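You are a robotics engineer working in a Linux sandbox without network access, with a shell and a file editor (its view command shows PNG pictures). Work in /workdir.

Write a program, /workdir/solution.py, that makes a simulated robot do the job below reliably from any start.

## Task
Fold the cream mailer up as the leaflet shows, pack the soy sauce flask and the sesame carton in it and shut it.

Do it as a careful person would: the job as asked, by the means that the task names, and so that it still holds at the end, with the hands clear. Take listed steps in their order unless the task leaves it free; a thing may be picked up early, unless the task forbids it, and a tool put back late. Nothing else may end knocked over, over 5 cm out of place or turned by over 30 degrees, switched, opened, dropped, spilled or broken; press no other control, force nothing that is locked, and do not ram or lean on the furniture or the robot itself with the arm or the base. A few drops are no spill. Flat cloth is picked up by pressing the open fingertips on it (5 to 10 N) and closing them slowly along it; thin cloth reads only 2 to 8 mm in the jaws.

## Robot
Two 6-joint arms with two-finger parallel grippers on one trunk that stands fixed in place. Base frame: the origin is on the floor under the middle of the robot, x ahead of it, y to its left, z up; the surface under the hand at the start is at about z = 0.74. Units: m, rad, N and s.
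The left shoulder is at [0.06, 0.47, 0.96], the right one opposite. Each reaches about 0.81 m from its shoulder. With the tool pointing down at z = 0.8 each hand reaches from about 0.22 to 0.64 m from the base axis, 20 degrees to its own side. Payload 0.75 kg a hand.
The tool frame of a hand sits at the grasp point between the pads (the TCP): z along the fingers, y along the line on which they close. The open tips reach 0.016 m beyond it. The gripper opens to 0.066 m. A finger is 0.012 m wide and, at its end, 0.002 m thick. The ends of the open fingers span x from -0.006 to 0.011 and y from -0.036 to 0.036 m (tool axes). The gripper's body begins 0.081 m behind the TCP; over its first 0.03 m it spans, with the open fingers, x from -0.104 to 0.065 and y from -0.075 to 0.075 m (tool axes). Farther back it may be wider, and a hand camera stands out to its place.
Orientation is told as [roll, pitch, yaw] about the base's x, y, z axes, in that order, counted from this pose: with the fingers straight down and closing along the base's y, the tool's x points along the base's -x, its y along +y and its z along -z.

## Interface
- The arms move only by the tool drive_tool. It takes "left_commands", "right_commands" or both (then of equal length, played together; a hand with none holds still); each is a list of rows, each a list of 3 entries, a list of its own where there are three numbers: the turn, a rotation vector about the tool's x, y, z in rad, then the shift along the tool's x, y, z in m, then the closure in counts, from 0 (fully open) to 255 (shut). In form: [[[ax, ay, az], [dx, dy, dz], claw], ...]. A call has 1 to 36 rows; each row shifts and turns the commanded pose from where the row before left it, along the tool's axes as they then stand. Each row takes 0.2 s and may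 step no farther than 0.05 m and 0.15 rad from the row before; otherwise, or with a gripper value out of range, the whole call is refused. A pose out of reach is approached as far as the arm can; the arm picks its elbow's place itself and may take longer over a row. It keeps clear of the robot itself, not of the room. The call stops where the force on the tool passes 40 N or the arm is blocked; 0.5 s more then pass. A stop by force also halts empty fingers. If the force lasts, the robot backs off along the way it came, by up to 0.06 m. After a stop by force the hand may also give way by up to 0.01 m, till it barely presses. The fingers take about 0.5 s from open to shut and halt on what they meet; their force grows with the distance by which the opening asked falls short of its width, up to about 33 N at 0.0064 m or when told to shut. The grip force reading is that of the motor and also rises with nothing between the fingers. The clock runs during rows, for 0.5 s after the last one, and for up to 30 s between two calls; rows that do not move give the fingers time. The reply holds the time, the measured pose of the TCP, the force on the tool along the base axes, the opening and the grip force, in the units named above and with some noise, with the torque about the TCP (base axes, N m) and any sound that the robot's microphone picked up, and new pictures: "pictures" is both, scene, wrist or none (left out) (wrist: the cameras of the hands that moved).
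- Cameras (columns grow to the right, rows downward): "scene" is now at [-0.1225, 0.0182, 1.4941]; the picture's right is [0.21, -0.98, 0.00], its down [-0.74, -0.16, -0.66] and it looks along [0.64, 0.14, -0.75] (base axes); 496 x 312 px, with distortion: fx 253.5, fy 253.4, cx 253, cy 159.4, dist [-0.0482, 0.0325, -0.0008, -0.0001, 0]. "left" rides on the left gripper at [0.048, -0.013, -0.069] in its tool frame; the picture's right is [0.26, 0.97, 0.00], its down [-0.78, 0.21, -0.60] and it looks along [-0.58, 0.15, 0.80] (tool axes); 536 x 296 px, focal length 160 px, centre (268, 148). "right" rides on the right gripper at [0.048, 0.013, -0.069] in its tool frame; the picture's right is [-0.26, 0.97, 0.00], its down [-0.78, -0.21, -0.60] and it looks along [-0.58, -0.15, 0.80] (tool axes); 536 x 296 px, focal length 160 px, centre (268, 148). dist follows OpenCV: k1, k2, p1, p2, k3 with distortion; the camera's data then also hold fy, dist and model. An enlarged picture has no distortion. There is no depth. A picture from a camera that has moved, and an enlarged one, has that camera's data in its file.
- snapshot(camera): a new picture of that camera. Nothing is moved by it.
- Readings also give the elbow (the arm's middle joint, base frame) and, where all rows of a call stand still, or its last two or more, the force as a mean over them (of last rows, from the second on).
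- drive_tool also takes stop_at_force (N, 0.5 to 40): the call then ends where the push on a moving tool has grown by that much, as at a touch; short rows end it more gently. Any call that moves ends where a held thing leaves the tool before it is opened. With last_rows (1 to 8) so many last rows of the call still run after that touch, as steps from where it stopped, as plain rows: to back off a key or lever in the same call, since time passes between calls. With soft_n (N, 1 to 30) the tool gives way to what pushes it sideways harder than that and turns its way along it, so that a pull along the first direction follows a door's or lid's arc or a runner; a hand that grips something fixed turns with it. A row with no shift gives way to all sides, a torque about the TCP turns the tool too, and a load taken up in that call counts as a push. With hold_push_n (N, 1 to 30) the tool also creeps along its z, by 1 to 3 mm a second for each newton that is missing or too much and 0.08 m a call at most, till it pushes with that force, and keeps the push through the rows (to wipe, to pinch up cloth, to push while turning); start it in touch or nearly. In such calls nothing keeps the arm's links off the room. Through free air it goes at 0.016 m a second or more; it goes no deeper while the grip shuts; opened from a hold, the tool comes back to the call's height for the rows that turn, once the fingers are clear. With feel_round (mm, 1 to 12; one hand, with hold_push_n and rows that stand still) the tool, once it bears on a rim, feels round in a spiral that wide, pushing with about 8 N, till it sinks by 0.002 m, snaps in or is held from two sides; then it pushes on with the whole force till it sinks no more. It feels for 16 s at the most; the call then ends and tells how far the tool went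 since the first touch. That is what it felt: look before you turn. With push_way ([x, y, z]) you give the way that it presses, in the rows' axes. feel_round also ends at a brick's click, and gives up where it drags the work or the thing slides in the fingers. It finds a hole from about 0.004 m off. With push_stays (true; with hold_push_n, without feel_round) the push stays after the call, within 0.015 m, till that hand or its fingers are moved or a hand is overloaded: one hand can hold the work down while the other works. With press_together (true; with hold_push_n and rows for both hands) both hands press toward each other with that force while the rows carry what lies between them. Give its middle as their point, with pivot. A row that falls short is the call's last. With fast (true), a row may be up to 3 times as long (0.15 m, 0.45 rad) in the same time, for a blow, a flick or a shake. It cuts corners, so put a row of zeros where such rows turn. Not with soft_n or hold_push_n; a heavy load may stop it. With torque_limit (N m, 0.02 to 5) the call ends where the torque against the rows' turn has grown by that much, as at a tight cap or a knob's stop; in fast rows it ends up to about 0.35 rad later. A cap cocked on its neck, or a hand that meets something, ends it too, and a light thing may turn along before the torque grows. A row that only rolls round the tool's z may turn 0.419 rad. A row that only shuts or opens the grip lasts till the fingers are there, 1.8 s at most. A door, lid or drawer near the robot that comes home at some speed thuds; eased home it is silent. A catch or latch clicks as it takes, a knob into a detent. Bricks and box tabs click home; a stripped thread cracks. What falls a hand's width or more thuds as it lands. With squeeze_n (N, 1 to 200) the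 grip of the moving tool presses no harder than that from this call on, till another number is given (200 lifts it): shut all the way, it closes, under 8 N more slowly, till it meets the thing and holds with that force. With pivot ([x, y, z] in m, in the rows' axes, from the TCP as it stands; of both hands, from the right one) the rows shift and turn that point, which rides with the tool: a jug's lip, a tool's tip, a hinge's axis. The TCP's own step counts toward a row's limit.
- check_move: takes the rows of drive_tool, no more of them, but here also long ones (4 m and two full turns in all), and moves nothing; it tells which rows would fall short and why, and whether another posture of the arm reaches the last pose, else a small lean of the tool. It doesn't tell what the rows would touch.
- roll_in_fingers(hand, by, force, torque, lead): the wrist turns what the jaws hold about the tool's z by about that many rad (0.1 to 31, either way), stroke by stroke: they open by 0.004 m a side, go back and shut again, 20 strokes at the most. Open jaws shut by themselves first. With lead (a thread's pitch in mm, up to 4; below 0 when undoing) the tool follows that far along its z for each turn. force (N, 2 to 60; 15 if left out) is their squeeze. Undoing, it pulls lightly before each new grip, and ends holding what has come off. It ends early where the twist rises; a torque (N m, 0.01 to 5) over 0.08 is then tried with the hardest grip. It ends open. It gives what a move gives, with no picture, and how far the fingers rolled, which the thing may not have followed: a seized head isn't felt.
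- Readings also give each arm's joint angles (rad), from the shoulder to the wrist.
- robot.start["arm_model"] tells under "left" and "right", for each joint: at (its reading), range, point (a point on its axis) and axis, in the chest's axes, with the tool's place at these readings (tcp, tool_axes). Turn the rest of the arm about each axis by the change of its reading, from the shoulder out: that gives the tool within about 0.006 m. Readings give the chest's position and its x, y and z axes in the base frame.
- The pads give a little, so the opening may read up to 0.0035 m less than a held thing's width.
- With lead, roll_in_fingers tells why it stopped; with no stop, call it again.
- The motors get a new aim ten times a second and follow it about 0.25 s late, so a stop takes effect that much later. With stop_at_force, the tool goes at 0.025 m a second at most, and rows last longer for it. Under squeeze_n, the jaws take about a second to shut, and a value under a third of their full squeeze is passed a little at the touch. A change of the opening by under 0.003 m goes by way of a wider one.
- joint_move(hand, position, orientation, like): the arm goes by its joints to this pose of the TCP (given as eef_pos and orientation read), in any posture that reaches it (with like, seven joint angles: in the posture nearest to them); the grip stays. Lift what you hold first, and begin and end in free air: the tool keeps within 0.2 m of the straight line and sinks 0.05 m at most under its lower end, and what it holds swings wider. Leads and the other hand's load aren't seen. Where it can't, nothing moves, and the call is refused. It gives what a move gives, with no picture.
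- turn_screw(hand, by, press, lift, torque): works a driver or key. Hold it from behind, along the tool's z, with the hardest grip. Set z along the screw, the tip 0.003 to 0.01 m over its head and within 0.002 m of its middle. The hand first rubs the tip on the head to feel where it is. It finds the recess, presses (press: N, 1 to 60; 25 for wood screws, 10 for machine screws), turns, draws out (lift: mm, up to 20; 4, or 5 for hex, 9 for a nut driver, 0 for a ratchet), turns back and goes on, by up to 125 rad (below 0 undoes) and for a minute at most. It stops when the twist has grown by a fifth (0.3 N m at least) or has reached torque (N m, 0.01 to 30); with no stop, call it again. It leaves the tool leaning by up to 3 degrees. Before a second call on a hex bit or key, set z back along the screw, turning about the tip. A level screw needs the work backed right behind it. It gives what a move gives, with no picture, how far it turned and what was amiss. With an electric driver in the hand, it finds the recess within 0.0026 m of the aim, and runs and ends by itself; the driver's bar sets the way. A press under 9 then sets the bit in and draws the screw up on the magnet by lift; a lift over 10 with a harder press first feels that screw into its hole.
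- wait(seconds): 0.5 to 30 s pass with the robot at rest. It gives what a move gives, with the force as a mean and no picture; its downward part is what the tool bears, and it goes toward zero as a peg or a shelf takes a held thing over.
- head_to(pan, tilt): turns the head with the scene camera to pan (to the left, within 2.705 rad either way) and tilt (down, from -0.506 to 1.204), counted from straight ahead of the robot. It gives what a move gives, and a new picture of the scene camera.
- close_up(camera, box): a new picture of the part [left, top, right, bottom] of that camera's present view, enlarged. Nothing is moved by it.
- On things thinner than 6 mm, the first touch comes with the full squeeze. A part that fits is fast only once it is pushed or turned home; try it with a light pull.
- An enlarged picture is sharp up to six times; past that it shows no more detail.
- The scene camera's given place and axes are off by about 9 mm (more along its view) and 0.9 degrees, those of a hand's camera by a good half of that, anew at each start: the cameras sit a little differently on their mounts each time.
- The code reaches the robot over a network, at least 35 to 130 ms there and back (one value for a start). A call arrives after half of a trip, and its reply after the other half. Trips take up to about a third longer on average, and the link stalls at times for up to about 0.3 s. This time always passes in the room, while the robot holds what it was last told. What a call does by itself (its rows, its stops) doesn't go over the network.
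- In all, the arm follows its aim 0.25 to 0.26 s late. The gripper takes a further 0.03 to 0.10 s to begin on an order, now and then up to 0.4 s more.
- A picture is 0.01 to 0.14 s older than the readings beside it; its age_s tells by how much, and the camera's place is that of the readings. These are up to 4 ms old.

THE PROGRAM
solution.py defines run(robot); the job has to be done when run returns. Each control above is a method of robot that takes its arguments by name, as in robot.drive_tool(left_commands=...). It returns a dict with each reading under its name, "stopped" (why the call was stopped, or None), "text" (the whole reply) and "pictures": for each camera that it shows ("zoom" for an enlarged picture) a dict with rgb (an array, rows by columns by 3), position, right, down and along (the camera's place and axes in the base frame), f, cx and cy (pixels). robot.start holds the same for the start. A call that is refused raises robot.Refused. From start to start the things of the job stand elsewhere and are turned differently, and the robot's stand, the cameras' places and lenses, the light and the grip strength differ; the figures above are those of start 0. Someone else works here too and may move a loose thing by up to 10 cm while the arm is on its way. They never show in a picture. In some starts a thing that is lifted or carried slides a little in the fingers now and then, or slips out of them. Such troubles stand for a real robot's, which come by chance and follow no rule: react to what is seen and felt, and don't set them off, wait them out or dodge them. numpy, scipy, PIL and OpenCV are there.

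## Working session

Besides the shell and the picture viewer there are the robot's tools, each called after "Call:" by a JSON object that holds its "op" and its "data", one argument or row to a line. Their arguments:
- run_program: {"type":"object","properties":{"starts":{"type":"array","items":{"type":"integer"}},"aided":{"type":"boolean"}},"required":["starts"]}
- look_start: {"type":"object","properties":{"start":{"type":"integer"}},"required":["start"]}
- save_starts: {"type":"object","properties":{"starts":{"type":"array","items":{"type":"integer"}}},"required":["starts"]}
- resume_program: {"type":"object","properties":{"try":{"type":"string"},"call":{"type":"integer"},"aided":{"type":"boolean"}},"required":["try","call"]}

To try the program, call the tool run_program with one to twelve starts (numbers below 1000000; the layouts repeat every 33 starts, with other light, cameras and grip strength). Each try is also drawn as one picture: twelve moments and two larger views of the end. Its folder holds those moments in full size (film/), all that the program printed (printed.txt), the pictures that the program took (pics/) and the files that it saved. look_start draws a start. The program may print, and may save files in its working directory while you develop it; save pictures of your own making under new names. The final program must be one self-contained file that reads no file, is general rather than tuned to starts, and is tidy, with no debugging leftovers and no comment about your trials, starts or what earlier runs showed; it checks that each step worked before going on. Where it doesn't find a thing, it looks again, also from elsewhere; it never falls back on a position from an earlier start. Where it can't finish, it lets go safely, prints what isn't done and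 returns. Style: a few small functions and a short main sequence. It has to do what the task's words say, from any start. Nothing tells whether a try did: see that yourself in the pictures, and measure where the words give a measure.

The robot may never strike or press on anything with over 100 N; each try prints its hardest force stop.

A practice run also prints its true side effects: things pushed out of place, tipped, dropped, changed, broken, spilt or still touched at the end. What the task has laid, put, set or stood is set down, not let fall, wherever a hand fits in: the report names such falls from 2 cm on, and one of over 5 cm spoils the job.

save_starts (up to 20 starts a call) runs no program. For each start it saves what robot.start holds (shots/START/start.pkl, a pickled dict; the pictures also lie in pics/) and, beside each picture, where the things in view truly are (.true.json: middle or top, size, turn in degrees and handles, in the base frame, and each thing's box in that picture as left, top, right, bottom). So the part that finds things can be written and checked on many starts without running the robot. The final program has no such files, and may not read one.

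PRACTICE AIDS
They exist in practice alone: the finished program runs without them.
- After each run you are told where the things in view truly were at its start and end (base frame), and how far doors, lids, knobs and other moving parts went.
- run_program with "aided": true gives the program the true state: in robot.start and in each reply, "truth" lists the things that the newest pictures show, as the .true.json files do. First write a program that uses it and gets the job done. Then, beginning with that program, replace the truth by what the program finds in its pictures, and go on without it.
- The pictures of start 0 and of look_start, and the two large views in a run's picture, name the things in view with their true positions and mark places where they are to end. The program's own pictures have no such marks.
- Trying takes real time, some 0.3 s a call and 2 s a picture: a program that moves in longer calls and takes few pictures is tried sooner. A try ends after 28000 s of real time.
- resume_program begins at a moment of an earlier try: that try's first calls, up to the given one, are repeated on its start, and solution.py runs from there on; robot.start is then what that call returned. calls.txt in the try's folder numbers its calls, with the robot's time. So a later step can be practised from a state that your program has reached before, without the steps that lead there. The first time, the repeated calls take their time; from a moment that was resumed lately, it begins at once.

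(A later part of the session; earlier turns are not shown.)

```bash
cd /workdir && cat dev/fold.py
```

```text
# ---------------------------------------------------------------- the front and back walls

def hover(rig, box, arm, place, opening):
    """Bring the hand to this place by the mailer, and follow the mailer if it was moved meanwhile. Returns the mailer's pose."""
    for _ in range(3):
        M = box.pose
        rig.move({arm: [at(M @ place, opening)]})
        if gap(M, box.look())[0] < 0.005:
            break
    return box.pose


def straddle(x, edge, opening, tilt):
    """The upright hand with its outer fingertip at a left ear's edge; a tilt above 0 turns both about the ear's crease."""
    dip, rise = np.radians(min(tilt, 0)), np.radians(max(tilt, 0))
    inner = (x, edge - opening - EAR_ROOT, max(CARD, -opening * np.sin(dip)))
    return frame(rx(rise), (0, EAR_ROOT, 0)) @ frame(rx(dip), inner) @ tool((0, opening / 2, 0), -UP, -AHEAD)


def raise_ear(rig, box, end, dip):
    """Press on a flat left ear with one finger, squeeze its edge with the other and tilt it up. Tells whether it came along."""
    arm, ear, x = rig.left, f'left {end} ear', ENDS[end] * 0.09
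    start = straddle(x, EAR_TIP + 0.003, OPEN, dip)
    M = hover(rig, box, arm, shifted(start, 0.07 * UP), OPEN)
    off = rig.touch(arm, M @ start, [M @ shifted(start, 0.07 * UP)])
    M = shifted(M, off - 0.5 * M[:3, 1] * (off @ M[:3, 1]))
    rig.move({arm: [at(press=10), at(press=18)]})
    dip -= np.clip(np.degrees(np.arcsin(arm.pose[2, 1])) - dip, -1, 1)
    bite = [(0, 0.0625), (0, 0.059), (0, 0.056), (0, 0.056), (0.9, 0.052), (1.8, 0.048), (1.8, 0.048)]
    rig.move({arm: [at(M @ straddle(x, EAR_TIP, opening, dip + more), opening) for more, opening in bite]})
    rig.move({arm: [M @ straddle(x, EAR_TIP, 0.048, tilt) for tilt in np.linspace(3, 54, 9)] + [at(press=14)] + [at()] * 6})
    caught = arm.width > 0.0483
    loose = M @ straddle(x, EAR_TIP + OPEN - 0.048, OPEN, 54)
    above = shifted(M @ straddle(x, EAR_TIP + 0.02, OPEN, 18), 0.07 * UP)
    rig.move({arm: [at(loose, press=0), at(opening=OPEN), backed(loose, 0.02), above]})
    box.expect({ear: 25 * caught})
    box.look(ear)
    return caught or box.bend(ear) > 0


def ear_grip(end, wall):
    """The left hand's pose on the left ear of the front or back wall, with the wall raised by this angle."""
    name, sign, slant = f'left {end} ear', ENDS[end], np.radians(40)
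    ear = np.interp(wall, (0, 30, 90, 150, 170), (47, 38, 3, -17, -35))
    grip = tool((sign * 0.096, 0.128, CARD / 2), (-sign * np.sin(slant), -np.cos(slant), 0), sign * AHEAD)
    return folded({end: wall, name: ear})[name] @ grip


def take_ear(rig, box, end):
    """Come in from the left, a finger on either side of the raised ear's tip, and pinch it. Tells whether it is in the jaws."""
    M, wall = box.pose, box.bend(end)
    grip, tip = ear_grip(end, wall), (EAR_TIP - EAR_ROOT) * np.sin(np.radians(box[f'left {end} ear']))
    outside = M @ shifted(grip, (0, 0.045, 0 if wall else max(tip - 0.02, 0.003)))
    rig.move({rig.left: [at(shifted(outside, 0.05 * UP), 0.05), shifted(outside, 0.01 * UP), outside, M @ shifted(grip, 0.003 * UP)]})
    rig.move({rig.left: [at(M @ grip, SHUT), at(), at()]})
    if rig.left.width > PINCHED:
        return True
    leave_ear(rig, M)
    return False


def leave_ear(rig, M):
    outside = shifted(rig.left.aim, 0.045 * M[:3, 1])
    rig.move({rig.left: [at(opening=0.045), outside, shifted(outside, 0.04 * UP)]})


def draw_blank(rig, box, stage):
    """Till the mailer lies well for this stage, draw it along with the left fingertips pressed on its left side panel."""
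    arm, grip = rig.left, tool((0.04, 0.205, CARD), lean(22, -120), -LEFT)
    for _ in range(4):
        M = box.pose
        goal = M if stage.ease(M) > 0.08 else stage.better(M, (0.06, -0.06, 0), (0, 1, 1))
        if stage.cost(M) - stage.cost(goal) < 0.05:
            return
        off = rig.touch(arm, M @ grip, [at(shifted(M @ grip, 0.1 * UP), SHUT)])
        way = [shifted(between(M, goal, t) @ grip, off) for t in np.linspace(0.125, 1, 8)]
        rig.move({arm: [at(press=8), *way, at(press=3), at(press=0)]})
        rig.move({arm: [shifted(arm.aim, 0.1 * UP)]})
        box.expect(pose=goal)
        box.look()


def take_wall_by_ear(rig, box, end, stage):
    """Unless the wall or its left ear is already up, that ear is raised first. Tells whether it is in the jaws."""
    ear = f'left {end} ear'
    for dip in (-2.4, -3.1, -1.7, -2.4, -3.8, -1.0):
        box.look(ear, end, ear)
        if not box.bend(end):
            draw_blank(rig, box, stage)
        if (box.bend(end) or box.bend(ear) or raise_ear(rig, box, end, dip)) and take_ear(rig, box, end):
            return True
    return False


def raise_wall(rig, box, end, stage, onward):
    """Fold the front or back wall up by its left ear, far enough for it to stay, while taking the mailer to the next stage's place."""
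    arm, goal = rig.left, onward.place
    require(take_wall_by_ear(rig, box, end, stage), f'the {end} wall could not be taken by its ear')
    walls = [wall for wall in np.r_[10, 20:80:3, np.linspace(80, 165, 15)] if wall > box[end] + 5]
    rig.move({arm: [onward.approach(box.pose, np.interp(wall, (20, 80), (0, 1))) @ ear_grip(end, wall) for wall in walls]})
    box.expect({'back': 80, end: 86, f'left {end} ear': 3, f'right {end} ear': -10}, goal)
    rig.wait(12)
    rig.move({arm: [goal @ ear_grip(end, wall) for wall in np.linspace(157, 92, 8)]})
    leave_ear(rig, goal)
    box.look(end)
    require(box[end] > 81, f'the {end} wall does not stand')


# ---------------------------------------------------------------- the ears

PANEL_HOLD = tool((0, -0.19, CARD), lean(22, 90), -LEFT)


def hold_panel(rig, box):
    """The right hand presses the flat right side panel on the table."""
    rig.touch(rig.right, hover(rig, box, rig.right, shifted(PANEL_HOLD, 0.1 * UP), OPEN) @ PANEL_HOLD)
    rig.move({rig.right: [at(press=20)]})
    return box.look()


def leave_panel(rig):
    rig.move({rig.right: [at(press=0), shifted(rig.right.aim, 0.05 * UP), shifted(rig.right.aim, 0.13 * UP - 0.17 * LEFT)]})


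def ear_push(side, end, wall, angle):
    """The pose of the shut fingertips behind an ear that stands at this angle."""
    s, name = SIDES[side], f'{side} {end} ear'
    radius = np.interp(angle, (-28, 90), (0.046, 0.038))
    bearing = np.interp(angle, (0, 155), (93, 76) if end == 'back' else (80, 97))
    point = apply(folded({end: wall, name: angle})[name], (ENDS[end] * 0.083, s * (EAR_ROOT + radius), -0.004))
    return tool(point, lean(57, -s * bearing), -AHEAD)


def fold_ear(rig, arm, M, end, wall):
    """Push an ear in far past the right angle, and hold it there till its crease has set."""
    def push(angle, out=0.0, up=0.0):
        return M @ shifted(ear_push(arm.name, end, wall, angle), (0, arm.side * out, up))

    rig.move({arm: [at(push(-28, 0.04, 0.07), SHUT), push(-28, 0.03, 0.01), push(-28)] + [push(angle) for angle in range(-10, 156, 15)]})
    rig.wait(7)
    rig.move({arm: [push(angle) for angle in (140, 120, 95, 70)] + [push(70, 0.05, 0.07)]})


def check_ear(box, side, end, held=False):
    ear = f'{side} {end} ear'
    box.expect({ear: 90})
    box.look(ear, held=held)
    require(box[ear] > 78, f'the {ear} is not folded in')


def fold_left_ears(rig, box, stage):
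    box.look()
    draw_blank(rig, box, stage)
    hold_panel(rig, box)
    for end, wall in (('back', 76), ('front', 78)):
        fold_ear(rig, rig.left, box.pose, end, wall)
        box.expect({end: 74})
        check_ear(box, 'left', end)
    leave_panel(rig)


# ---------------------------------------------------------------- the side walls

TILT, SLANT, LIFT = 10, 14, 0.11
SPRING = 0.014      # tipped by its lid, the mailer slides this far to the front as its back wall springs back


def lid_grip(side, wall, lid):
    s = SIDES[side]
    return folded({'back': wall, 'lid': lid})['lid'] @ tool((0.19, s * 0.064, CARD / 2), (-0.17, -s, 0), s * AHEAD)


def take_lid(rig, box, arm, wall):
    """Pinch the lid from the side, over its wing. Returns the mailer's pose."""
    grip = lid_grip(arm.name, wall, 0)
    M = hover(rig, box, arm, shifted(backed(grip, 0.11), 0.03 * UP), OPEN)
    rig.move({arm: [M @ backed(grip, 0.09), M @ grip, *PINCH]})
    require(arm.width > PINCHED, 'the lid is not in the jaws')
    return M


def leave_lid(arm):
    return [at(press=0), at(opening=0.04), at(), backed(arm.aim, 0.11)]


def tilted(M, degrees):
    """The mailer tipped on its right ears."""
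    pivot, R = np.array([0, -0.13, 0]), rx(np.radians(degrees))
    return M @ frame(R, pivot - R @ pivot)


def panel_grip(outer, top, inner):
    """The left hand's pose on the left side panel's end."""
    slant = np.radians(SLANT)
    grip = tool((-0.018, 0.208, CARD / 2), (np.sin(slant), -np.cos(slant), 0), -AHEAD)
    return folded({'left outer': outer, 'left top': top, 'left inner': inner})['left inner'] @ grip


def take_panel(rig, M, outer):
    """Come in along the left side panel of the tipped mailer, and pinch its end."""
    grip = tilted(M, TILT) @ panel_grip(outer, 0, 20)
    _, out, up = (M[:3, :3] @ rx(np.radians(outer))).T
    outside = shifted(grip, 0.06 * out - 0.005 * up)
    rig.move({rig.left: [at(shifted(outside, 0.07 * up[2] * UP), OPEN), outside, shifted(grip, -0.005 * up), at(grip, SHUT), at(), at()]})
    require(rig.left.width > PINCHED, 'the left side panel is not in the jaws')


def raise_left_side(rig, box, goal):
    """The right hand tips the mailer by its lid for the left one to take the side panel, which is bent up as both set it down."""
    L, R = rig.arms
    box.look('left outer')
    wall = box['back']
    M = take_lid(rig, box, R, wall)
    rig.move({R: [at(press=6)] + [M @ lid_grip('right', wall + t * (90 - wall), -12 * t) for t in (0.33, 0.67, 1)]})
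    box.expect({'back': 80})
    M = box.look(held=True)
    hold, outer = np.linalg.inv(M) @ R.aim, box.bend('left outer')
    rig.move({R: [at(press=0)] + [tilted(M, angle) @ hold for angle in (3, 6, TILT, TILT, TILT)]})
    take_panel(rig, M, outer)
    ahead = shifted(goal, SPRING * goal[:3, 0])
    steps = [(t, tilted(between(M, ahead, t), TILT * min(1, 1.6 * (1 - t)))) for t in np.linspace(0.1, 1, 10)]
    rig.move({R: [T @ hold for _, T in steps] + [at(press=7)],
              L: [T @ panel_grip(outer + (90 - outer) * t, 8 * t, 20 - 8 * t) for t, T in steps]})
    box.expect({'back': 86, 'front': 80, 'left outer': 47}, goal)
    rig.move({R: [goal @ lid_grip('right', wall, -12) for wall in (97, 104)] + [at()] * 6})
    rig.move({R: [at(goal @ lid_grip('right', 86, 0), press=0)]})
    rig.move({R: leave_lid(R)})
    rig.move({L: [ahead @ panel_grip(outer, 3, 7) for outer in (78, 68, 58, 48)] + [at(opening=0.04)]})
    rig.move({L: [backed(L.aim, 0.05)]})
    box.look('left outer')
    require(box['left outer'] > 35 and box['back'] > 82.5, 'the left side does not stay up')


def nudge_front(rig, box):
    """Push the front wall upright."""
    def tips(x, z):
        return box.pose @ tool((x, 0.05, z), lean(20, -90), -AHEAD)

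    rig.move({rig.left: [at(tips(-0.105, 0.13), SHUT), tips(-0.105, 0.05), tips(-0.085, 0.048), tips(-0.066, 0.048), at(), at()]})
    rig.move({rig.left: [tips(-0.08, 0.05), tips(-0.09, 0.06), tips(-0.09, 0.13)]})
    box.expect({'front': 87})
    box.look()
    require(box['front'] > 82, 'the front wall leans out')


def roll_grip(M, side, outer, fold):
    """The hand at a side panel whose outer wall is raised, and inner wall folded, by these angles.

    At first the shut fingers bear the panel from below; in the end the jaws sit astride its top."""
    s, depth = SIDES[side], 0.035
    panels = folded({side + ' outer': outer, side + ' top': fold / 2, side + ' inner': fold / 2})
    slope = np.radians(max(outer + fold, 55))
    a = apply(panels[side + ' outer'], (-0.026, s * (0.1653 - depth), 0))
    b = apply(panels[side + ' inner'], (-0.026, s * 0.2362, 0)) - (0.064 - depth) * np.array([0, s * np.cos(slope), np.sin(slope)])
    tilt, opening = np.radians(np.interp(outer, (45, 80), (57, 65))), np.interp(outer, (40, 78), (SHUT, OPEN))
    if fold > 45:
        tilt, opening = min(np.arctan2(b[2] - a[2], s * (a[1] - b[1])), tilt), min(np.linalg.norm(b - a), OPEN)
    return at(M @ frame(rx(-s * tilt), b) @ tool((0, s * opening / 2, 0), lean(SLANT, 0), -AHEAD), opening)


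def wall_grip(M, side, opening, height, tilt=0):
    """The jaws astride a side wall, with the outer fingertip on it at this height."""
    s = SIDES[side]
    hand = tool((0, -s * opening / 2, 0), lean(SLANT, 0), -AHEAD)
    return at(M @ frame(rx(-s * np.radians(tilt)), (-0.016, s * 0.1, height)) @ hand, opening)


def get_under(rig, arm, M, outer):
    under, out = roll_grip(M, arm.name, outer, 0.3 * outer)[0], arm.side * M[:3, 1]
    rig.move({arm: [at(shifted(under, 0.065 * out + 0.07 * UP), SHUT), shifted(under, 0.065 * out), under]})


def latch(rig, arm, M):
    """Squeeze the rolled inner wall against the outer one and work it down. Tells whether both tabs clicked."""
    def astride(*grip):
        return wall_grip(M, arm.name, *grip)

    clicks = rig.clicks
    rig.move({arm: [astride(*grip) for grip in ((0.042, 0.036, 8), (0.04, 0.02), (0.03, 0.02), (0.03, 0.02), (0.023, 0.021),
                                                (0.019, 0.023), (0.016, 0.026), (0.0125, 0.028))]})
    for opening in (0.009, 0.008, 0.009, 0.007, 0.009, 0.006):
        rig.move({arm: [at(opening=opening), at(), at()]})
        if arm.width > 0.0115:
            rig.move({arm: [astride(opening, 0.036), at()]})
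        rig.move({arm: [astride(opening, 0.022), astride(opening, 0.016), at(press=7), at(press=13), at()]})
        thickness = arm.width
        rig.move({arm: [at(opening=0.0125, press=0), at()]})
        if rig.clicks >= clicks + 2:
            return True
        rig.move({arm: [astride(0.0125, 0.03)]})
    require(0.007 < thickness < 0.0115, f'the {arm.name} wall is not doubled')
    return False


def stands(box, side):
    """Whether a side wall is upright, as only a rolled one stays."""
    return box[side + ' outer'] > 80


def roll(rig, box, arm):
    """Stand the outer wall up, roll the inner wall over the ears and latch it.

    A wall that has stood by itself is only worked down once more: its tabs may be home already."""
    M, side, stood = box.pose, arm.name, stands(box, arm.name)
    if stood:
        rig.move({arm: [at(backed(wall_grip(M, side, 0.042, 0.036)[0], 0.075), 0.042)]})
    else:
        rig.move({arm: [roll_grip(M, side, *angles) for angles in [(45, 14), (55, 18), (66, 22), (78, 27), (88, 35)] +
                        [(91, fold) for fold in (50, 62, 74, 86, 95)] + [(89, fold) for fold in range(105, 146, 10)]]})
        box.expect({side + ' outer': 55, side + ' top': 45, side + ' inner': 55})
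    require(latch(rig, arm, M) or stood, f'the {side} tabs were not heard to click')
    latched = {'outer': 90, 'top': 83, 'inner': 97, 'back ear': 90, 'front ear': 90}
    box.expect({f'{side} {name}': angle for name, angle in latched.items()}, lock=True)
    box.expect({'front': 85, 'back': 85.5})


def roll_left_side(rig, box):
    arm = rig.left
    box.look('left outer')
    hold_panel(rig, box)
    nudge_front(rig, box)
    if not stands(box, 'left'):
        get_under(rig, arm, box.pose, 30)
    roll(rig, box, arm)
    rig.move({arm: withdraw(arm, 0.03)[:3]})
    leave_panel(rig)


def take_wall(rig, box):
    """The left hand grips the finished left wall. Returns its pose on the mailer."""
    arm = rig.left
    grip = wall_grip(np.eye(4), 'left', 0.0125, 0.026)[0]
    M = hover(rig, box, arm, backed(grip, 0.075), 0.034)
    rig.move({arm: [M @ grip, at(opening=0.0125), *PINCH]})
    require(0.006 < arm.width < 0.013, 'the left wall is not in the jaws')
    arm.aim = arm.pose
    return np.linalg.inv(box.look(held=True)) @ arm.aim


def fold_right_ears(rig, box, hold, goal):
    """Lift the mailer to where the right hand reaches its ears, fold them, and set it down with its side panel on that hand."""
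    def borne():
        require(L.width > 0.006, 'the mailer slipped')
        return L.pose @ np.linalg.inv(hold)

    L, R = rig.arms
    L.rest = goal @ hold
    rig.move({L: [shifted(box.pose, LIFT * UP) @ hold, shifted(goal, LIFT * UP) @ hold]})
    box.expect(pose=borne())
    box.look(held=True)
    for end in ENDS:
        fold_ear(rig, R, borne(), end, 85)
        box.expect(pose=borne())
        check_ear(box, 'right', end, held=True)
    get_under(rig, R, borne(), -5)
    steps = [(t, shifted(goal, (1 - t) * LIFT * UP)) for t in np.linspace(1 / 6, 1, 6)]
    rig.move({L: [T @ hold for _, T in steps] + [at(press=10)], R: [roll_grip(T, 'right', 42 * t, 13 * t) for t, T in steps]})
    L.rest = None
    box.expect(pose=levelled(borne()))


def roll_right_side(rig, box, goal):
    L, R = rig.arms
    box.expect(pose=levelled(box.pose))
    box.look('right outer')
    hold = take_wall(rig, box)
    if box['right outer'] < 35:
        fold_right_ears(rig, box, hold, goal)
    else:
        rig.move({L: [at(press=10)]})
        if not stands(box, 'right'):
            get_under(rig, R, box.pose, 30)
    roll(rig, box, R)
    rig.move({arm: withdraw(arm, 0.03) for arm in rig.arms})
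    box.expect({'back': 86.5}, lock=True)
    box.expect({'lid': 0})
    box.look()


def bring_box(rig, box, stage):
    """Unless the open box stands well for this stage, slide it there by its left wall."""
    if stage.ease(box.look()) < 0.07:
        hold = take_wall(rig, box)
        goal = stage.better(box.pose)
        rig.move({rig.left: [between(box.pose, goal, t) @ hold for t in np.linspace(0.2, 1, 5)]})
        rig.move({rig.left: withdraw(rig.left, 0.03)})
        box.expect(pose=goal)
```

```bash
cd /workdir && cat dev/head.py dev/arm.py dev/main.py dev/e5.py
```

```text
"""Folds the cream mailer, packs the soy sauce flask and the sesame carton in it and shuts it.

A model of the blank, with an angle for each crease, is fitted to the pictures before and after each step.
All moves of the hands are given in that model's frame."""
import itertools
import re

import cv2
import numpy as np
from scipy.optimize import least_squares
from scipy.spatial.transform import Rotation

TABLE = 0.74
AHEAD, LEFT, UP = np.eye(3)
DOWN = np.diag([-1.0, 1.0, -1.0])
SIDES = {'left': 1, 'right': -1}
ENDS = {'back': 1, 'front': -1}


class Failed(Exception):
    """A step did not work."""


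def require(condition, trouble):
    if not condition:
        raise Failed(trouble)


# ---------------------------------------------------------------- geometry

def unit(v):
    v = np.asarray(v, float)
    return v / np.linalg.norm(v)


def turn(rotvec):
    return cv2.Rodrigues(np.asarray(rotvec, float))[0]


def rotvec(R):
    return Rotation.from_matrix(R).as_rotvec()


def rx(a):
    c, s = np.cos(a), np.sin(a)
    return np.array([[1, 0, 0], [0, c, -s], [0, s, c]])


def ry(a):
    c, s = np.cos(a), np.sin(a)
    return np.array([[c, 0, s], [0, 1, 0], [-s, 0, c]])


def rz(a):
    c, s = np.cos(a), np.sin(a)
    return np.array([[c, -s, 0], [s, c, 0], [0, 0, 1]])


def frame(R=np.eye(3), p=(0, 0, 0)):
    T = np.eye(4)
    T[:3, :3], T[:3, 3] = R, p
    return T


def apply(T, points):
    return np.asarray(points, float) @ T[:3, :3].T + T[:3, 3]


def planar(x, y, heading):
    return frame(rz(heading), (x, y, TABLE))


def heading_of(T):
    return np.arctan2(T[1, 0], T[0, 0])


def levelled(T):
    """The pose set down on the table."""
    return planar(*T[:2, 3], heading_of(T))


def tool(p, along, camera_side):
    """Fingertip pose at p: the fingers point `along`, the hand's camera lies toward `camera_side`."""
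    z = unit(along)
    x = unit(camera_side - z * np.dot(camera_side, z))
    return frame(np.column_stack([x, np.cross(z, x), z]), p)


def shifted(T, by):
    return frame(T[:3, :3], T[:3, 3] + by)


def backed(T, distance):
    return shifted(T, -distance * T[:3, 2])


def between(A, B, t):
    R = A[:3, :3] @ turn(t * rotvec(A[:3, :3].T @ B[:3, :3]))
    return frame(R, A[:3, 3] + t * (B[:3, 3] - A[:3, 3]))


def gap(A, B):
    return np.linalg.norm(A[:3, 3] - B[:3, 3]), np.linalg.norm(rotvec(A[:3, :3].T @ B[:3, :3]))


def lean(degrees, toward):
    """A direction that leans this far from straight down, toward the given bearing (degrees)."""
    a, b = np.radians(degrees), np.radians(toward)
    return np.array([np.sin(a) * np.cos(b), np.sin(a) * np.sin(b), -np.cos(a)])


# ---------------------------------------------------------------- arms

TIP = 0.016
WRIST_TO_TIP = 0.1997 + TIP
UPPER, UPPER_BEND, FOREARM = np.hypot(0.3, 0.05955), np.arctan2(0.05955, 0.3), 0.3
FLANGE = np.array([[0, 0, 1], [0, 1, 0], [-1, 0, 0.0]])
LOW = np.array([-3.0, -1.78, 0.06, -3.0, -1.80, -3.0])
HIGH = np.array([3.0, 1.19, 3.07, 3.0, 2.16, 3.0])
FRICTION = np.radians([0.1, 0.8, 0.5, 0.25, 0.2, 0.3])
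SAG = np.radians([0.0, 0.15, 0.11, 0.7, 0.7, 0.0])
OPEN, SHUT = 0.066, 0.0
HAND = np.array([*itertools.product((-0.028, 0.028), (-0.075, 0.075), (-0.097, -0.125)),
                 *itertools.product((-0.104,), (-0.024, 0.024), (-0.1, -0.15)),
                 *itertools.product((0.065,), (-0.03, 0.03), (-0.083, -0.115))])
PLATFORM = np.array([0.19, 0.84])       # the robot's body reaches this far ahead and this high


def forward(shoulder, q):
    """Fingertip pose, elbow and wrist for the joint angles q."""
    R1 = rz(q[0]) @ ry(q[1])
    R2 = R1 @ ry(q[2] - np.pi / 2)
    elbow = shoulder + R1 @ (0.05955, 0, 0.3)
    wrist = elbow + R2[:, 0] * FOREARM
    R = R2 @ rx(q[3]) @ ry(q[4]) @ rx(q[5]) @ FLANGE
    return frame(R, wrist + R[:, 2] * WRIST_TO_TIP), elbow, wrist


def inverse(shoulder, T):
    """The postures that give the fingertip pose T, joint limits aside."""
    d = T[:3, 3] - T[:3, 2] * WRIST_TO_TIP - shoulder
    span = np.linalg.norm(d)
    if span > UPPER + FOREARM - 0.004:
        return []
    q0 = np.arctan2(d[1], d[0])
    lift = np.arctan2(d[2], np.hypot(d[0], d[1])) + np.arccos((UPPER ** 2 + span ** 2 - FOREARM ** 2) / (2 * UPPER * span))
    bend = np.pi - np.arccos((UPPER ** 2 + FOREARM ** 2 - span ** 2) / (2 * UPPER * FOREARM))
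    q1 = np.pi / 2 - lift - UPPER_BEND
    q2 = bend - lift + np.pi / 2 - q1
    M = (rz(q0) @ ry(q1 + q2 - np.pi / 2)).T @ T[:3, :3] @ FLANGE.T
    pitch = np.arccos(np.clip(M[0, 0], -1, 1))
    return [np.array([q0, q1, q2, np.arctan2(s * M[1, 0], -s * M[2, 0]), s * pitch, np.arctan2(s * M[0, 1], s * M[0, 2])])
            for s in (1, -1)]


def gravity(q, press=0.0):
    """The torque on each joint from the arm's weight, and from pressing down with the fingertips."""
    T, elbow, wrist = forward(np.zeros(3), q)
    across, along = rz(q[0])[:, 1], unit(wrist - elbow)
    load = -press / 9.81
    hand = 0.81 * (T[:3, :3] @ (-0.018, 0, 0.095)) + load * (T[:3, 3] - wrist)
    fore = 0.73 * 0.185 * along + (0.81 + load) * (wrist - elbow) + hand
    upper = (0.79 * 0.65 + 1.54 + load) * elbow + fore
    pitch_axis = turn(along * q[3]) @ across
    return -9.81 * np.array([0] + [axis @ np.cross(m, UP) for axis, m in
                                   ((across, upper), (across, fore), (along, hand), (pitch_axis, hand))] + [0])


class Arm:
    """One arm with its calibration, its last readings and its standing command."""

    def __init__(self, name, reading):
        self.name, self.side = name, SIDES[name]
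        self.shoulder = np.array([0.06, 0.47 * self.side, 0.96])
        self.signs = np.array([-self.side, 1, 1, -self.side, 1, -self.side])
        self.errors = np.zeros(15)      # joint zeros, shoulder shift, camera shift, camera turn
        self.opening, self.press, self.bias = OPEN, 0.0, 0.0
        self.rest = None                # while it bears something: the pose in which that is set down
        self.read(reading)
        T = forward(self.shoulder, self.q)[0]
        self.mount = np.linalg.inv(T) @ Camera(reading['pictures'][name]).pose
        self.command = self.q.copy()
        self.lead = np.zeros(6)
        self.aim = self.pose

    def read(self, reading):
        self.q = np.delete(reading[self.name + '_joint angles'], 2) * self.signs
        tcp = frame(Rotation.from_euler('xyz', reading[self.name + '_orientation']).as_matrix() @ DOWN, reading[self.name + '_eef_pos'])
        exact = inverse(self.shoulder, shifted(tcp, tcp[:3, 2] * TIP))
        if exact and abs(self.q[4]) > 0.15:
            self.q = min(exact, key=lambda q: np.abs(q - self.q).max())
        self.width = reading[self.name + '_grip_width']

    def pose_at(self, q, errors=None):
        errors = self.errors if errors is None else errors
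        return forward(self.shoulder + errors[6:9], q + errors[:6])[0]

    def camera_at(self, q, errors=None):
        errors = self.errors if errors is None else errors
        return self.pose_at(q, errors) @ self.mount @ frame(turn(errors[12:]), errors[9:12])

    @property
    def pose(self):
        return self.pose_at(self.q)

    def postures(self, T):
        """The readings, within the joints' limits, at which the fingertips are truly at T."""
        found = [q - self.errors[:6] for q in inverse(self.shoulder + self.errors[6:9], T)]
        return [q for q in found if np.all(q > LOW) and np.all(q < HIGH)]

    def posture(self, T):
        found = [q for q in self.postures(T) if q[4] > 0]
        require(found, f'the {self.name} arm cannot reach {T[:3, 3].round(3)}')
        return found[0]

    def ease(self, T):
        """The least margin of T: to full stretch and the robot's body (in dm), to the joints' limits and a straight wrist (in rad)."""
        room = 10 * (apply(T, HAND)[:, ::2] - PLATFORM).max(1).min()
        reach = 10 * (UPPER + FOREARM - 0.005 - np.linalg.norm(T[:3, 3] - T[:3, 2] * WRIST_TO_TIP - self.shoulder - self.errors[6:9]))
        postures = [q - self.errors[:6] for q in inverse(self.shoulder + self.errors[6:9], T)[:1]]
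        return min([room, reach] + [min(*(q - LOW), *(HIGH - q), q[4] - 0.15) for q in postures])

    def tcp(self, q):
        T = forward(self.shoulder, q)[0]
        return shifted(T, -TIP * T[:3, 2])

    def line(self, pose=None, opening=None, press=None):
        """The way from the present aim to a new one, as a function of 0..1. Wide turns follow the joints."""
        A, v, a = self.aim, self.opening, self.press
        B, w, b = (old if new is None else new for old, new in zip((A, v, a), (pose, opening, press)))
        first = self.posture(A)
        last = self.posture(B)

        def point(t):
            T = between(A, B, t)
            if gap(A, B)[1] > 0.6:
                T[:3, :3] = self.pose_at(first + t * (last - first))[:3, :3]
            return T, v + t * (w - v), a + t * (b - a)
        return point

    def target(self, T, opening, press):
        """The command that takes the fingertips on to T, leading each joint by its friction and its load."""
        last, q = self.posture(self.aim), self.posture(T)
        require(np.abs(q - last).max() < 1.5, f'the {self.name} wrist would have to flip')
        free = np.array([1, not press, not press, 1, 1, 1])
        self.lead = np.clip(self.lead + 4 * free * (q - last), -FRICTION, FRICTION)
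        self.aim, self.opening, self.press = T, opening, press
        return q + self.lead - SAG * gravity(q, press) + (self.bias, 0, 0, 0, 0, 0), opening

    def row(self, command, opening):
        step = np.linalg.inv(self.tcp(self.command)) @ self.tcp(command)
        self.command = command
        return [rotvec(step[:3, :3]).tolist(), step[:3, 3].tolist(), round(255 * (1 - opening / OPEN))]


def at(pose=None, opening=None, press=None):
    """A way point; what is left out stays as it is."""
    return pose, opening, press


PINCH, PINCHED = [at(opening=SHUT), at(), at()], 0.0012


class Rig:
    """Both arms and the cameras."""

    def __init__(self, robot):
        self.robot = robot
        self.left, self.right = Arm('left', robot.start), Arm('right', robot.start)
        self.arms = (self.left, self.right)
        self.scene = Camera(robot.start['pictures']['scene'])
        self.clicks = 0

    def note(self, reply):
        self.clicks += ' '.join(re.findall('heard:.*', reply['text'])).count('click')
        for arm in self.arms:
            arm.read(reply)
        return reply

    def wait(self, seconds):
        self.note(self.robot.wait(seconds=seconds))

    def view(self):
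        """A new picture of the scene camera."""
        return Camera(self.robot.snapshot(camera='scene')['pictures']['scene'], self.scene.pose)

    def hand_view(self, arm):
        return Camera(self.robot.snapshot(camera=arm.name)['pictures'][arm.name], arm.camera_at(arm.q))

    def zoom(self, points, margin=4):
        """An enlarged picture of the points, by the scene camera."""
        wide, pixels = self.scene, self.scene.project(points)
        low, high = pixels.min(0) - margin, pixels.max(0) + margin
        size = np.minimum(wide.size * max(((high - low) / wide.size).max(), 1 / 6), wide.size)
        low = np.clip((low + high - size) / 2, 0, wide.size - size)
        return Camera(self.robot.close_up(camera='scene', box=np.r_[low, low + size].astype(int).tolist())['pictures']['zoom'], wide.pose)

    def turn_head(self, point):
        d = point - self.scene.pose[:3, 3]
        reply = self.robot.head_to(pan=float(np.arctan2(d[1], d[0])), tilt=float(min(np.arctan2(-d[2], np.hypot(d[0], d[1])), 1.2)))
        self.scene = Camera(reply['pictures']['scene'])

    def jump(self, arm, T):
        """Go by the joints, through free air."""
        require(arm.postures(T), f'the {arm.name} arm cannot reach {T[:3, 3].round(3)}')
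        q = max(arm.postures(T), key=lambda q: q[4])
        arm.lead = FRICTION * np.sign(q - arm.q)
        command = q + arm.lead - SAG * gravity(q)
        tcp = arm.tcp(command)
        reply = self.note(self.robot.joint_move(hand=arm.name, position=tcp[:3, 3].tolist(),
                                                orientation=Rotation.from_matrix(tcp[:3, :3] @ DOWN).as_euler('xyz').tolist(),
                                                like=np.insert(command * arm.signs, 2, 0).tolist()))
        arm.command, arm.aim = command, T
        if reply['stopped']:
            self.slacken()
            raise Failed('a move was stopped: ' + reply['stopped'])

    def slacken(self):
        """Any stop leaves both arms commanded to where they are."""
        for arm in self.arms:
            arm.command = arm.q - SAG * gravity(arm.q)

    def play(self, targets):
        """Send the arms' commands. Where it stops merely because a grip has run empty, the move is taken up again."""
        while any(targets.values()):
            rows = {arm.name + '_commands': [arm.row(*t) for t in some[:36]] for arm, some in targets.items()}
            reply = self.note(self.robot.drive_tool(**rows))
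            stopped = ' '.join(re.findall('.*out of reach.*', reply['text'])) or reply['stopped']
            if not stopped:
                targets = {arm: some[36:] for arm, some in targets.items()}
                continue
            count, row = max(map(len, targets.values())), re.search(r'row (\d+)', stopped)
            targets = {arm: targets.get(arm, [(arm.command, arm.opening)] * count)[int(row[1]) - 1 if row else 0:] for arm in self.arms}
            self.slacken()
            for arm, some in targets.items():
                command, opening = some[0]
                some[:0] = [(arm.command + t * (command - arm.command), opening) for t in (1 / 3, 2 / 3)]
            if 'left the tool' not in stopped:
                for arm, some in targets.items():
                    arm.opening, arm.press = some[0][1], 0.0
                raise Failed('a move was stopped: ' + stopped)

    def move(self, paths, step=0.025):
        """Take each arm through its way points, in step with the other."""
        rows = {arm: [] for arm in paths}
        for leg in range(max(len(path) for path in paths.values())):
            lines, count = {}, 1
            for arm, path in paths.items():
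                point = path[leg] if leg < len(path) else at()
                lines[arm] = arm.line(*point) if isinstance(point, tuple) else arm.line(point)
                samples = [lines[arm](t) for t in np.linspace(0, 1, 7)]
                for (A, _, a), (B, _, b) in zip(samples, samples[1:]):
                    count = max(count, int(np.ceil(6 * np.max(np.r_[gap(A, B), abs(b - a)] / (step, 0.125, 8.1)))))
            for arm, line in lines.items():
                rows[arm] += [arm.target(*line(t)) for t in np.arange(1, count + 1) / count]
        self.play(rows)

    def insist(self, arm, path):
        """Push through the way points one by one, making up for the soft waist joint's give."""
        for point in path:
            self.move({arm: [point]})
            arm.bias += np.clip(1.2 * (arm.posture(arm.aim)[0] - arm.q[0]), -0.03, 0.03)
            arm.bias = np.clip(arm.bias, -0.075, 0.075)

    def touch(self, arm, T, way=()):
        """Set the fingertips down gently at T. Returns how far from T they came to rest."""
        self.move({arm: [*way] + [shifted(T, height * UP) for height in (0.016, 0.007, 0.003, 0.001)] + [at(T, press=2)]})
        offset = arm.pose[:3, 3] - T[:3, 3]
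        arm.aim = shifted(T, offset)
        return offset


def park(rig, arm):
    rig.jump(arm, tool((0.30, 0.45 * arm.side, 1.0), -UP, -AHEAD))


def withdraw(arm, opening):
    """The way points on which a hand lets go and leaves the work."""
    return [at(opening=opening, press=0), at(), backed(arm.aim, 0.075), shifted(arm.aim, (-0.02, 0.2 * arm.side, 0.13))]


def let_go(rig):
    """From any state: set down what is borne, open the hands and take them away."""
    for arm in rig.arms:
        arm.aim, arm.bias = arm.pose, 0.0
    for arm in sorted(rig.arms, key=lambda arm: arm.rest is not None):
        if arm.rest is not None and arm.width > PINCHED:
            high = max(arm.aim[2, 3], arm.rest[2, 3] + 0.09)
            try_move(rig, arm, [shifted(T, (high - T[2, 3]) * UP) for T in (arm.aim, arm.rest)] + [arm.rest])
        arm.rest = None
        for point in withdraw(arm, min(arm.width + 0.025, OPEN)):
            try_move(rig, arm, [point])
        park(rig, arm)


def try_move(rig, arm, path):
    try:
        rig.move({arm: path})
    except (Failed, rig.robot.Refused):
        arm.aim = arm.pose

# ---------------------------------------------------------------- the job

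TRIES = 5


def attempt(rig, box, step, *details):
    """Do a step. Where it fails, let go and begin it again from a fresh look."""
    for remaining in reversed(range(TRIES)):
        try:
            return step(rig, box, *details)
        except (Failed, rig.robot.Refused) as trouble:
            print(f'{step.__name__}: {trouble}')
            let_go(rig)
            if not remaining:
                raise


def run(robot):
    rig = Rig(robot)
    to_do = ['folding the mailer', 'packing the flask', 'packing the carton', 'shutting the mailer']
    try:
        for arm in rig.arms:
            park(rig, arm)
        box = Mailer(rig, find_blank(rig))
        for arm in rig.arms:
            attempt(rig, box, calibrate, arm)
        back, front, left, right, rest = attempt(rig, box, plan_stages)
        attempt(rig, box, raise_wall, 'back', back, front)
        attempt(rig, box, raise_wall, 'front', front, left)
        attempt(rig, box, fold_left_ears, left)
        attempt(rig, box, raise_left_side, left.place)
        attempt(rig, box, roll_left_side)
        attempt(rig, box, roll_right_side, right.place)
        to_do.pop(0)
        attempt(rig, box, pack, rest, FLASK, CARD, 0.011)
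        to_do.pop(0)
        attempt(rig, box, pack, rest, CARTON, CARD + FLASK.height, 0.007)
        to_do.pop(0)
        attempt(rig, box, fold_wings_and_flap, rest)
        attempt(rig, box, shut_lid)
    except (Failed, robot.Refused) as trouble:
        print(f'Not done: {", ".join(to_do)} ({trouble}).')

def once(key):
    if key in G: return False
    G[key] = 1; log('@@ inject', key); return True
def mode(): return G.setdefault('mode', int(abs(G['rig'].robot.start['left_eef_pos'][0]) * 1e4) % 4)
_re = raise_ear
def raise_ear(rig, box, end, dip):
    r = _re(rig, box, end, dip)
    if r and once('bite again ' + end):
        if mode() % 2 == (end == 'back'): _re(rig, box, end, dip)
        raise Failed('injected')
    return r
_latch = latch
def latch(rig, arm, M):
    if once('deaf ' + arm.name):
        note = Rig.note
        def deaf(self, reply):
            c = self.clicks; note(self, reply); self.clicks = c; return reply
        Rig.note = deaf
        try: return _latch(rig, arm, M)
        finally: Rig.note = note
    return _latch(rig, arm, M)
@wrap(Rig, 'move')
def _(old, self, paths, *a):
    old(self, paths, *a)
    if sys._getframe(2).f_code.co_name == 'fold_right_ears' and once('slip'):
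        w = self.left.width
        old(self, {self.left: [at(opening=w + (0.0002, 0.0005, 0.0008, 0.0011)[mode()]), at(), at(), at(opening=SHUT), at()]})
```

```bash
cd /workdir && cat p.sh; cat runs/073_start330/printed.txt | grep -v "held thing" | head -40; cat dev/track.py
```

```text
#!/bin/bash
r=${1:-$(ls -td runs/* | head -1)}
cut -c1-${W:-200} $r/log.txt | sed -E -e 's/  +/ /g' -e 's/\[ /[/g' -e 's/heard: //' | sed -n "${2:-1},${3:-\$}p"
10 raise_wall: injected
16 raise_wall: injected
32 roll_left_side: the left tabs were not heard to click
38 roll_left_side: a move was stopped: stopped in row 4 (left hand): the force on the tool passed its limit at 58
44 roll_left_side: a move was stopped: stopped in row 4 (left hand): the force on the tool passed its limit at 52
52 roll_right_side: the mailer slipped
61 roll_right_side: the right tabs were not heard to click
66 roll_right_side: a move was stopped: stopped in row 6 (right hand): the force on the tool passed its limit at 
71 roll_right_side: a move was stopped: stopped in row 6 (right hand): the force on the tool passed its limit at 

# ---------------------------------------------------------------- following the mailer as it is folded

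def make_layout():
    """The flat blank as a map, a cell a millimetre: the number of the panel there, or 0."""
    layout = np.zeros((800, 800), np.uint8)
    for number, outline in [*enumerate((panel[3] for panel in PANELS.values()), 1), *((0, slot) for slot in SLOTS)]:
        cv2.fillPoly(layout, [np.int32(np.round(16 * (1000 * np.array(outline)[:, ::-1] + 400)))], number, shift=4)
    return layout


LAYOUT = make_layout()


def first_hits(eye, points, frames):
    """Along the ray from the eye through each point: where card is first met (1 at the point), and how well that face is lit."""
    depth, light = np.full(len(points), np.inf), np.full(len(points), -1.0)
    for number, name in enumerate(PANELS, 1):
        origin, ends = (apply(np.linalg.inv(frames[name]), p) for p in (eye, points))
        t = (CARD * (origin[2] > 0) - origin[2]) / (ends[:, 2] - origin[2])
        cells = np.clip(np.round(1000 * (origin + t[:, None] * (ends - origin)) + 400), 0, 799).astype(int)
        nearer = (LAYOUT[cells[:, 0], cells[:, 1]] == number) & (t > 0) & (t < depth)
        depth[nearer], light[nearer] = t[nearer], np.sign(origin[2]) * frames[name][2, 2]
    return depth, light


class Outline:
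    """The edges that a camera sees on the mailer in about this state, each with its brighter side inward."""

    def __init__(self, camera, M, angles):
        frames, eye = folded(angles), apply(np.linalg.inv(M), camera.pose[:3, 3])
        self.panels, flat, normals = (np.array(column) for column in zip(*EDGES))
        facing = {name: apply(np.linalg.inv(T), eye) for name, T in frames.items()}
        sight = np.array([facing[name] for name in self.panels])
        self.points, self.normals = np.c_[flat, CARD * (sight[:, 2] > 0)], np.c_[normals, np.zeros(len(flat))]
        points, _, outward = self.at(np.eye(4), angles)
        (depth, inside), (beyond, outside) = (first_hits(eye, points + d * outward, frames) for d in (-0.002, 0.003))
        slant = ((sight - self.points) * self.normals).sum(1)
        darker = outside > inside
        keep = ((np.abs(depth - 1) < 0.002) & (np.abs(inside - outside) > 0.45) & (np.abs(sight[:, 2]) > 0.2 * np.abs(slant)) &
                (beyond > np.where(darker, 1.02, 0.995)) & ((inside > 0.4) | (points[:, 2] > 0.01)))
        self.points[darker & (slant > 0), 2] = CARD - self.points[darker & (slant > 0), 2]
        self.points += 0.001 * self.normals * np.char.endswith(self.panels, 'top')[:, None]
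        self.normals[darker] *= -1
        self.panels, self.points, self.normals = self.panels[keep], self.points[keep], self.normals[keep]

    def at(self, M, angles):
        """The points, their tangents and outward normals."""
        frames = folded(angles)
        T = M @ np.array([frames[name] for name in self.panels])
        flat = self.points, np.cross(UP, self.normals), self.normals
        points, tangents, outward = (np.einsum('nij,nj->ni', T[:, :3, :3], v) for v in flat)
        return points + T[:, :3, 3], tangents, outward


class Contrast:
    """The edges in a picture, blurred for a search in steps of this size near this point. Its darkest `floor` percent count as plain."""

    def __init__(self, camera, point, step, floor=0):
        self.camera, self.step = camera, step
        span = step * camera.focal[0] / np.linalg.norm(point - camera.pose[:3, 3])
        blue = camera.rgb[..., 2].astype(np.float32)
        blue = np.log(np.maximum(blue, np.percentile(blue, floor)) + 15)
        slopes = np.dstack(np.gradient(cv2.GaussianBlur(blue, (0, 0), 0.6 * span))[::-1])
        self.slopes = slopes / (np.linalg.norm(slopes, axis=2, keepdims=True) + 0.07 / span)

    def match(self, edges, shifts=np.zeros((1, 3))):
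        """How well each edge point is borne out (-1 to 1), for each of the shifts."""
        pixels = np.float32(self.camera.project(edges[0] + shifts[:, None]))
        return -(cv2.remap(self.slopes, pixels, None, cv2.INTER_LINEAR) * edge_normals(self.camera, self.camera.pose, *edges)[1]).sum(2)

    def search(self, edges_at, pose, reach, sweep, radius):
        """The best match on a grid around the pose, for a thing of this radius, and the pose there."""
        grid = np.arange(-round(reach / self.step), round(reach / self.step) + 1) * self.step
        shifts = np.array([(x, y, 0) for x in grid for y in grid])
        found = []
        for angle in np.linspace(-sweep, sweep, 2 * int(radius * sweep / self.step) + 1):
            T = pose @ frame(rz(angle))
            scores = self.match(edges_at(T), shifts).mean(1)
            found.append((scores.max(), shifted(T, shifts[scores.argmax()])))
        return max(found, key=lambda match: match[0])


def fit_mailer(camera, M, angles, loose, held):
    """Adjust the pose and the loose creases to the picture. Returns them and the share of edge points that fit."""
    def state(x):
        return nudged(M, x), {**angles, **dict(zip(loose, x[6:]))}

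    x, height = np.r_[np.zeros(6), [angles[name] for name in loose]], M[2, 3]
    give = 1 if held else 0.01
    spread = np.r_[0.002, 0.002, 0.001 * give, 0.01 * give, 0.01 * give, 0.02, [2.0] * len(loose)]
    for reaches in ((8, 5), (4, 3, 2)):
        outline = Outline(camera, *state(x))
        x, (count,) = fit_rim([camera], lambda x: [(camera.pose, *outline.at(*state(x)))], x, spread, reaches)
    M, angles = state(x)
    pixels, normals = edge_normals(camera, camera.pose, *outline.at(M, angles))
    clear = camera.sees(pixels) & (camera.sample(np.stack([pixels - 2 * normals, pixels + 2 * normals], 1))[..., 0].min(1) > 45)
    return frame(rz(heading_of(M)), (*M[:2, 3], height)), angles, count / max(clear.sum(), 60)


def scan_crease(contrast, M, angles, name):
    """The angle of one crease that best explains the picture."""
    def score(angle):
        state = {**angles, name: angle}
        return (contrast.match(Outline(contrast.camera, M, state).at(M, state)) - 0.2).sum() + 3 * (angle == angles[name])

    step = 2.5 if name in ('back', 'lid') else 5
    return max([angles[name], *np.arange(-10, 116, step)], key=score)


class Mailer:
    """What is known of the mailer: its pose, and the angles of the creases that have been bent."""

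    def __init__(self, rig, pose):
        self.rig, self.pose, self.angles, self.locked = rig, pose, {}, set()

    def __getitem__(self, crease):
        return self.angles.get(crease, 0)

    def bend(self, crease):
        """The crease's angle, or 0 where that is too small to be told from flat."""
        return self[crease] * (self[crease] > 15)

    def expect(self, angles=(), pose=None, lock=False):
        """Take note of what a step should have brought about. Locked creases are no longer measured."""
        self.angles.update(angles)
        self.locked.update(angles if lock else ())
        self.pose = self.pose if pose is None else pose

    def picture(self, margin):
        corners = [(x, y, z) for x in (-0.1 - margin, 0.1 + margin) for y in (-0.2 - margin, 0.2 + margin) for z in (0, 0.2)]
        return self.rig.zoom(apply(self.pose, corners), 0)

    def locate(self, camera, reach, sweep, step, doubtful, held):
        angles = {**dict.fromkeys(doubtful, 0), **self.angles}
        contrast, outline = Contrast(camera, self.pose[:3, 3], step, 35), Outline(camera, self.pose, angles)
        _, pose = contrast.search(lambda T: outline.at(T, angles), self.pose, reach, sweep, 0.12)
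        for name in doubtful:
            angles[name] = scan_crease(contrast, pose, angles, name)
        return fit_mailer(camera, pose, angles, [name for name in angles if name not in self.locked], held)

    def look(self, *doubtful, held=False):
        """Find the mailer anew, near its last place or else farther off. The doubtful creases may stand at any angle."""
        known = self.pose, self.angles
        for enough in (0.6, 0.52, 0.44):
            pose, angles, share = self.locate(self.picture(0), 0.021, 0.13, 0.003, doubtful, held)
            if share > enough:
                self.pose, self.angles = pose, angles
                return pose
            self.pose, self.angles, _ = self.locate(self.picture(0.1), 0.13, 0.6, 0.006, doubtful, held)
        self.pose, self.angles = known
        raise Failed('the mailer is not seen where and as it should be')
```

```bash
cd /workdir && W=190 ./p.sh runs/073_start330 | grep -v "held thing left" | grep -n "inject\|latch\|roll\|stopped" | head -60
```

```text
14:@@ inject bite again back
18:## raise_wall: injected
26:@@ inject bite again front
27:## raise_wall: injected
40:28 LOOK roll_left_side:1218 304s d=-1,0,0.2 t0 | L-12,207,130 w39.8 R78,-155,150 w40.6 fit 0.76 lo?44 
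44:@@ inject deaf left
45:## roll_left_side: the left tabs were not heard to click
47:33 LOOK roll_left_side:1218 388s d=-0,-0,0.2 t0 | L-155,246,263 w37.2 fit 0.82 lo?91 lfe?94 lt?47 li?56 
53:## roll_left_side: a move was stopped: stopped in row 4 (left hand): the force on the tool passed its limit at 58 N (the readings are from after the stop); the commanded pose is now the meas
55:39 LOOK roll_left_side:1218 423s d=-0,0,-0.0 t0 | L-185,234,263 w65.7 fit 0.86 lo?91 lt?53 li?60 
61:## roll_left_side: a move was stopped: stopped in row 4 (left hand): the force on the tool passed its limit at 52 N (the readings are from after the stop); the commanded pose is now the meas
63:45 LOOK roll_left_side:1218 459s d=-0,0,0.0 t0 | L-218,217,263 w65.6 fit 0.84 lo?91 lt?55 li?61 
67:49 LOOK roll_right_side:1264 523s d=-0,0,-0.1 t0 f=84 | L-39,92,107 w29.7 fit 0.82 ro?-0 lt?83 
70:@@ inject slip
71:## roll_right_side: the mailer slipped
75:55 LOOK roll_right_side:1264 548s d=-0,-0,-0.4 t1 | fit 0.93 ro?4 lt?83 li?97 
81:@@ inject deaf right
82:## roll_right_side: the right tabs were not heard to click
84:62 LOOK roll_right_side:1264 665s d=0,0,0.1 t0 | fit 0.93 ro?91 lt?83 
89:## roll_right_side: a move was stopped: stopped in row 6 (right hand): the force on the tool passed its limit at 40 N (the readings are from after the stop); the commanded pose is now the me
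91:67 LOOK roll_right_side:1264 697s d=-0,0,-0.0 t0 | fit 0.88 ro?91 lt?83 
96:## roll_right_side: a move was stopped: stopped in row 6 (right hand): the force on the tool passed its limit at 40 N (the readings are from after the stop); the commanded pose is now the me
98:72 LOOK roll_right_side:1264 730s d=-0,0,0.1 t0 | fit 0.84 ro?91 lt?83 li?97 
101:75 LOOK roll_right_side:1276 785s d=-3,0,-0.1 t0 | fit 0.89 lt?83 li?97 
```

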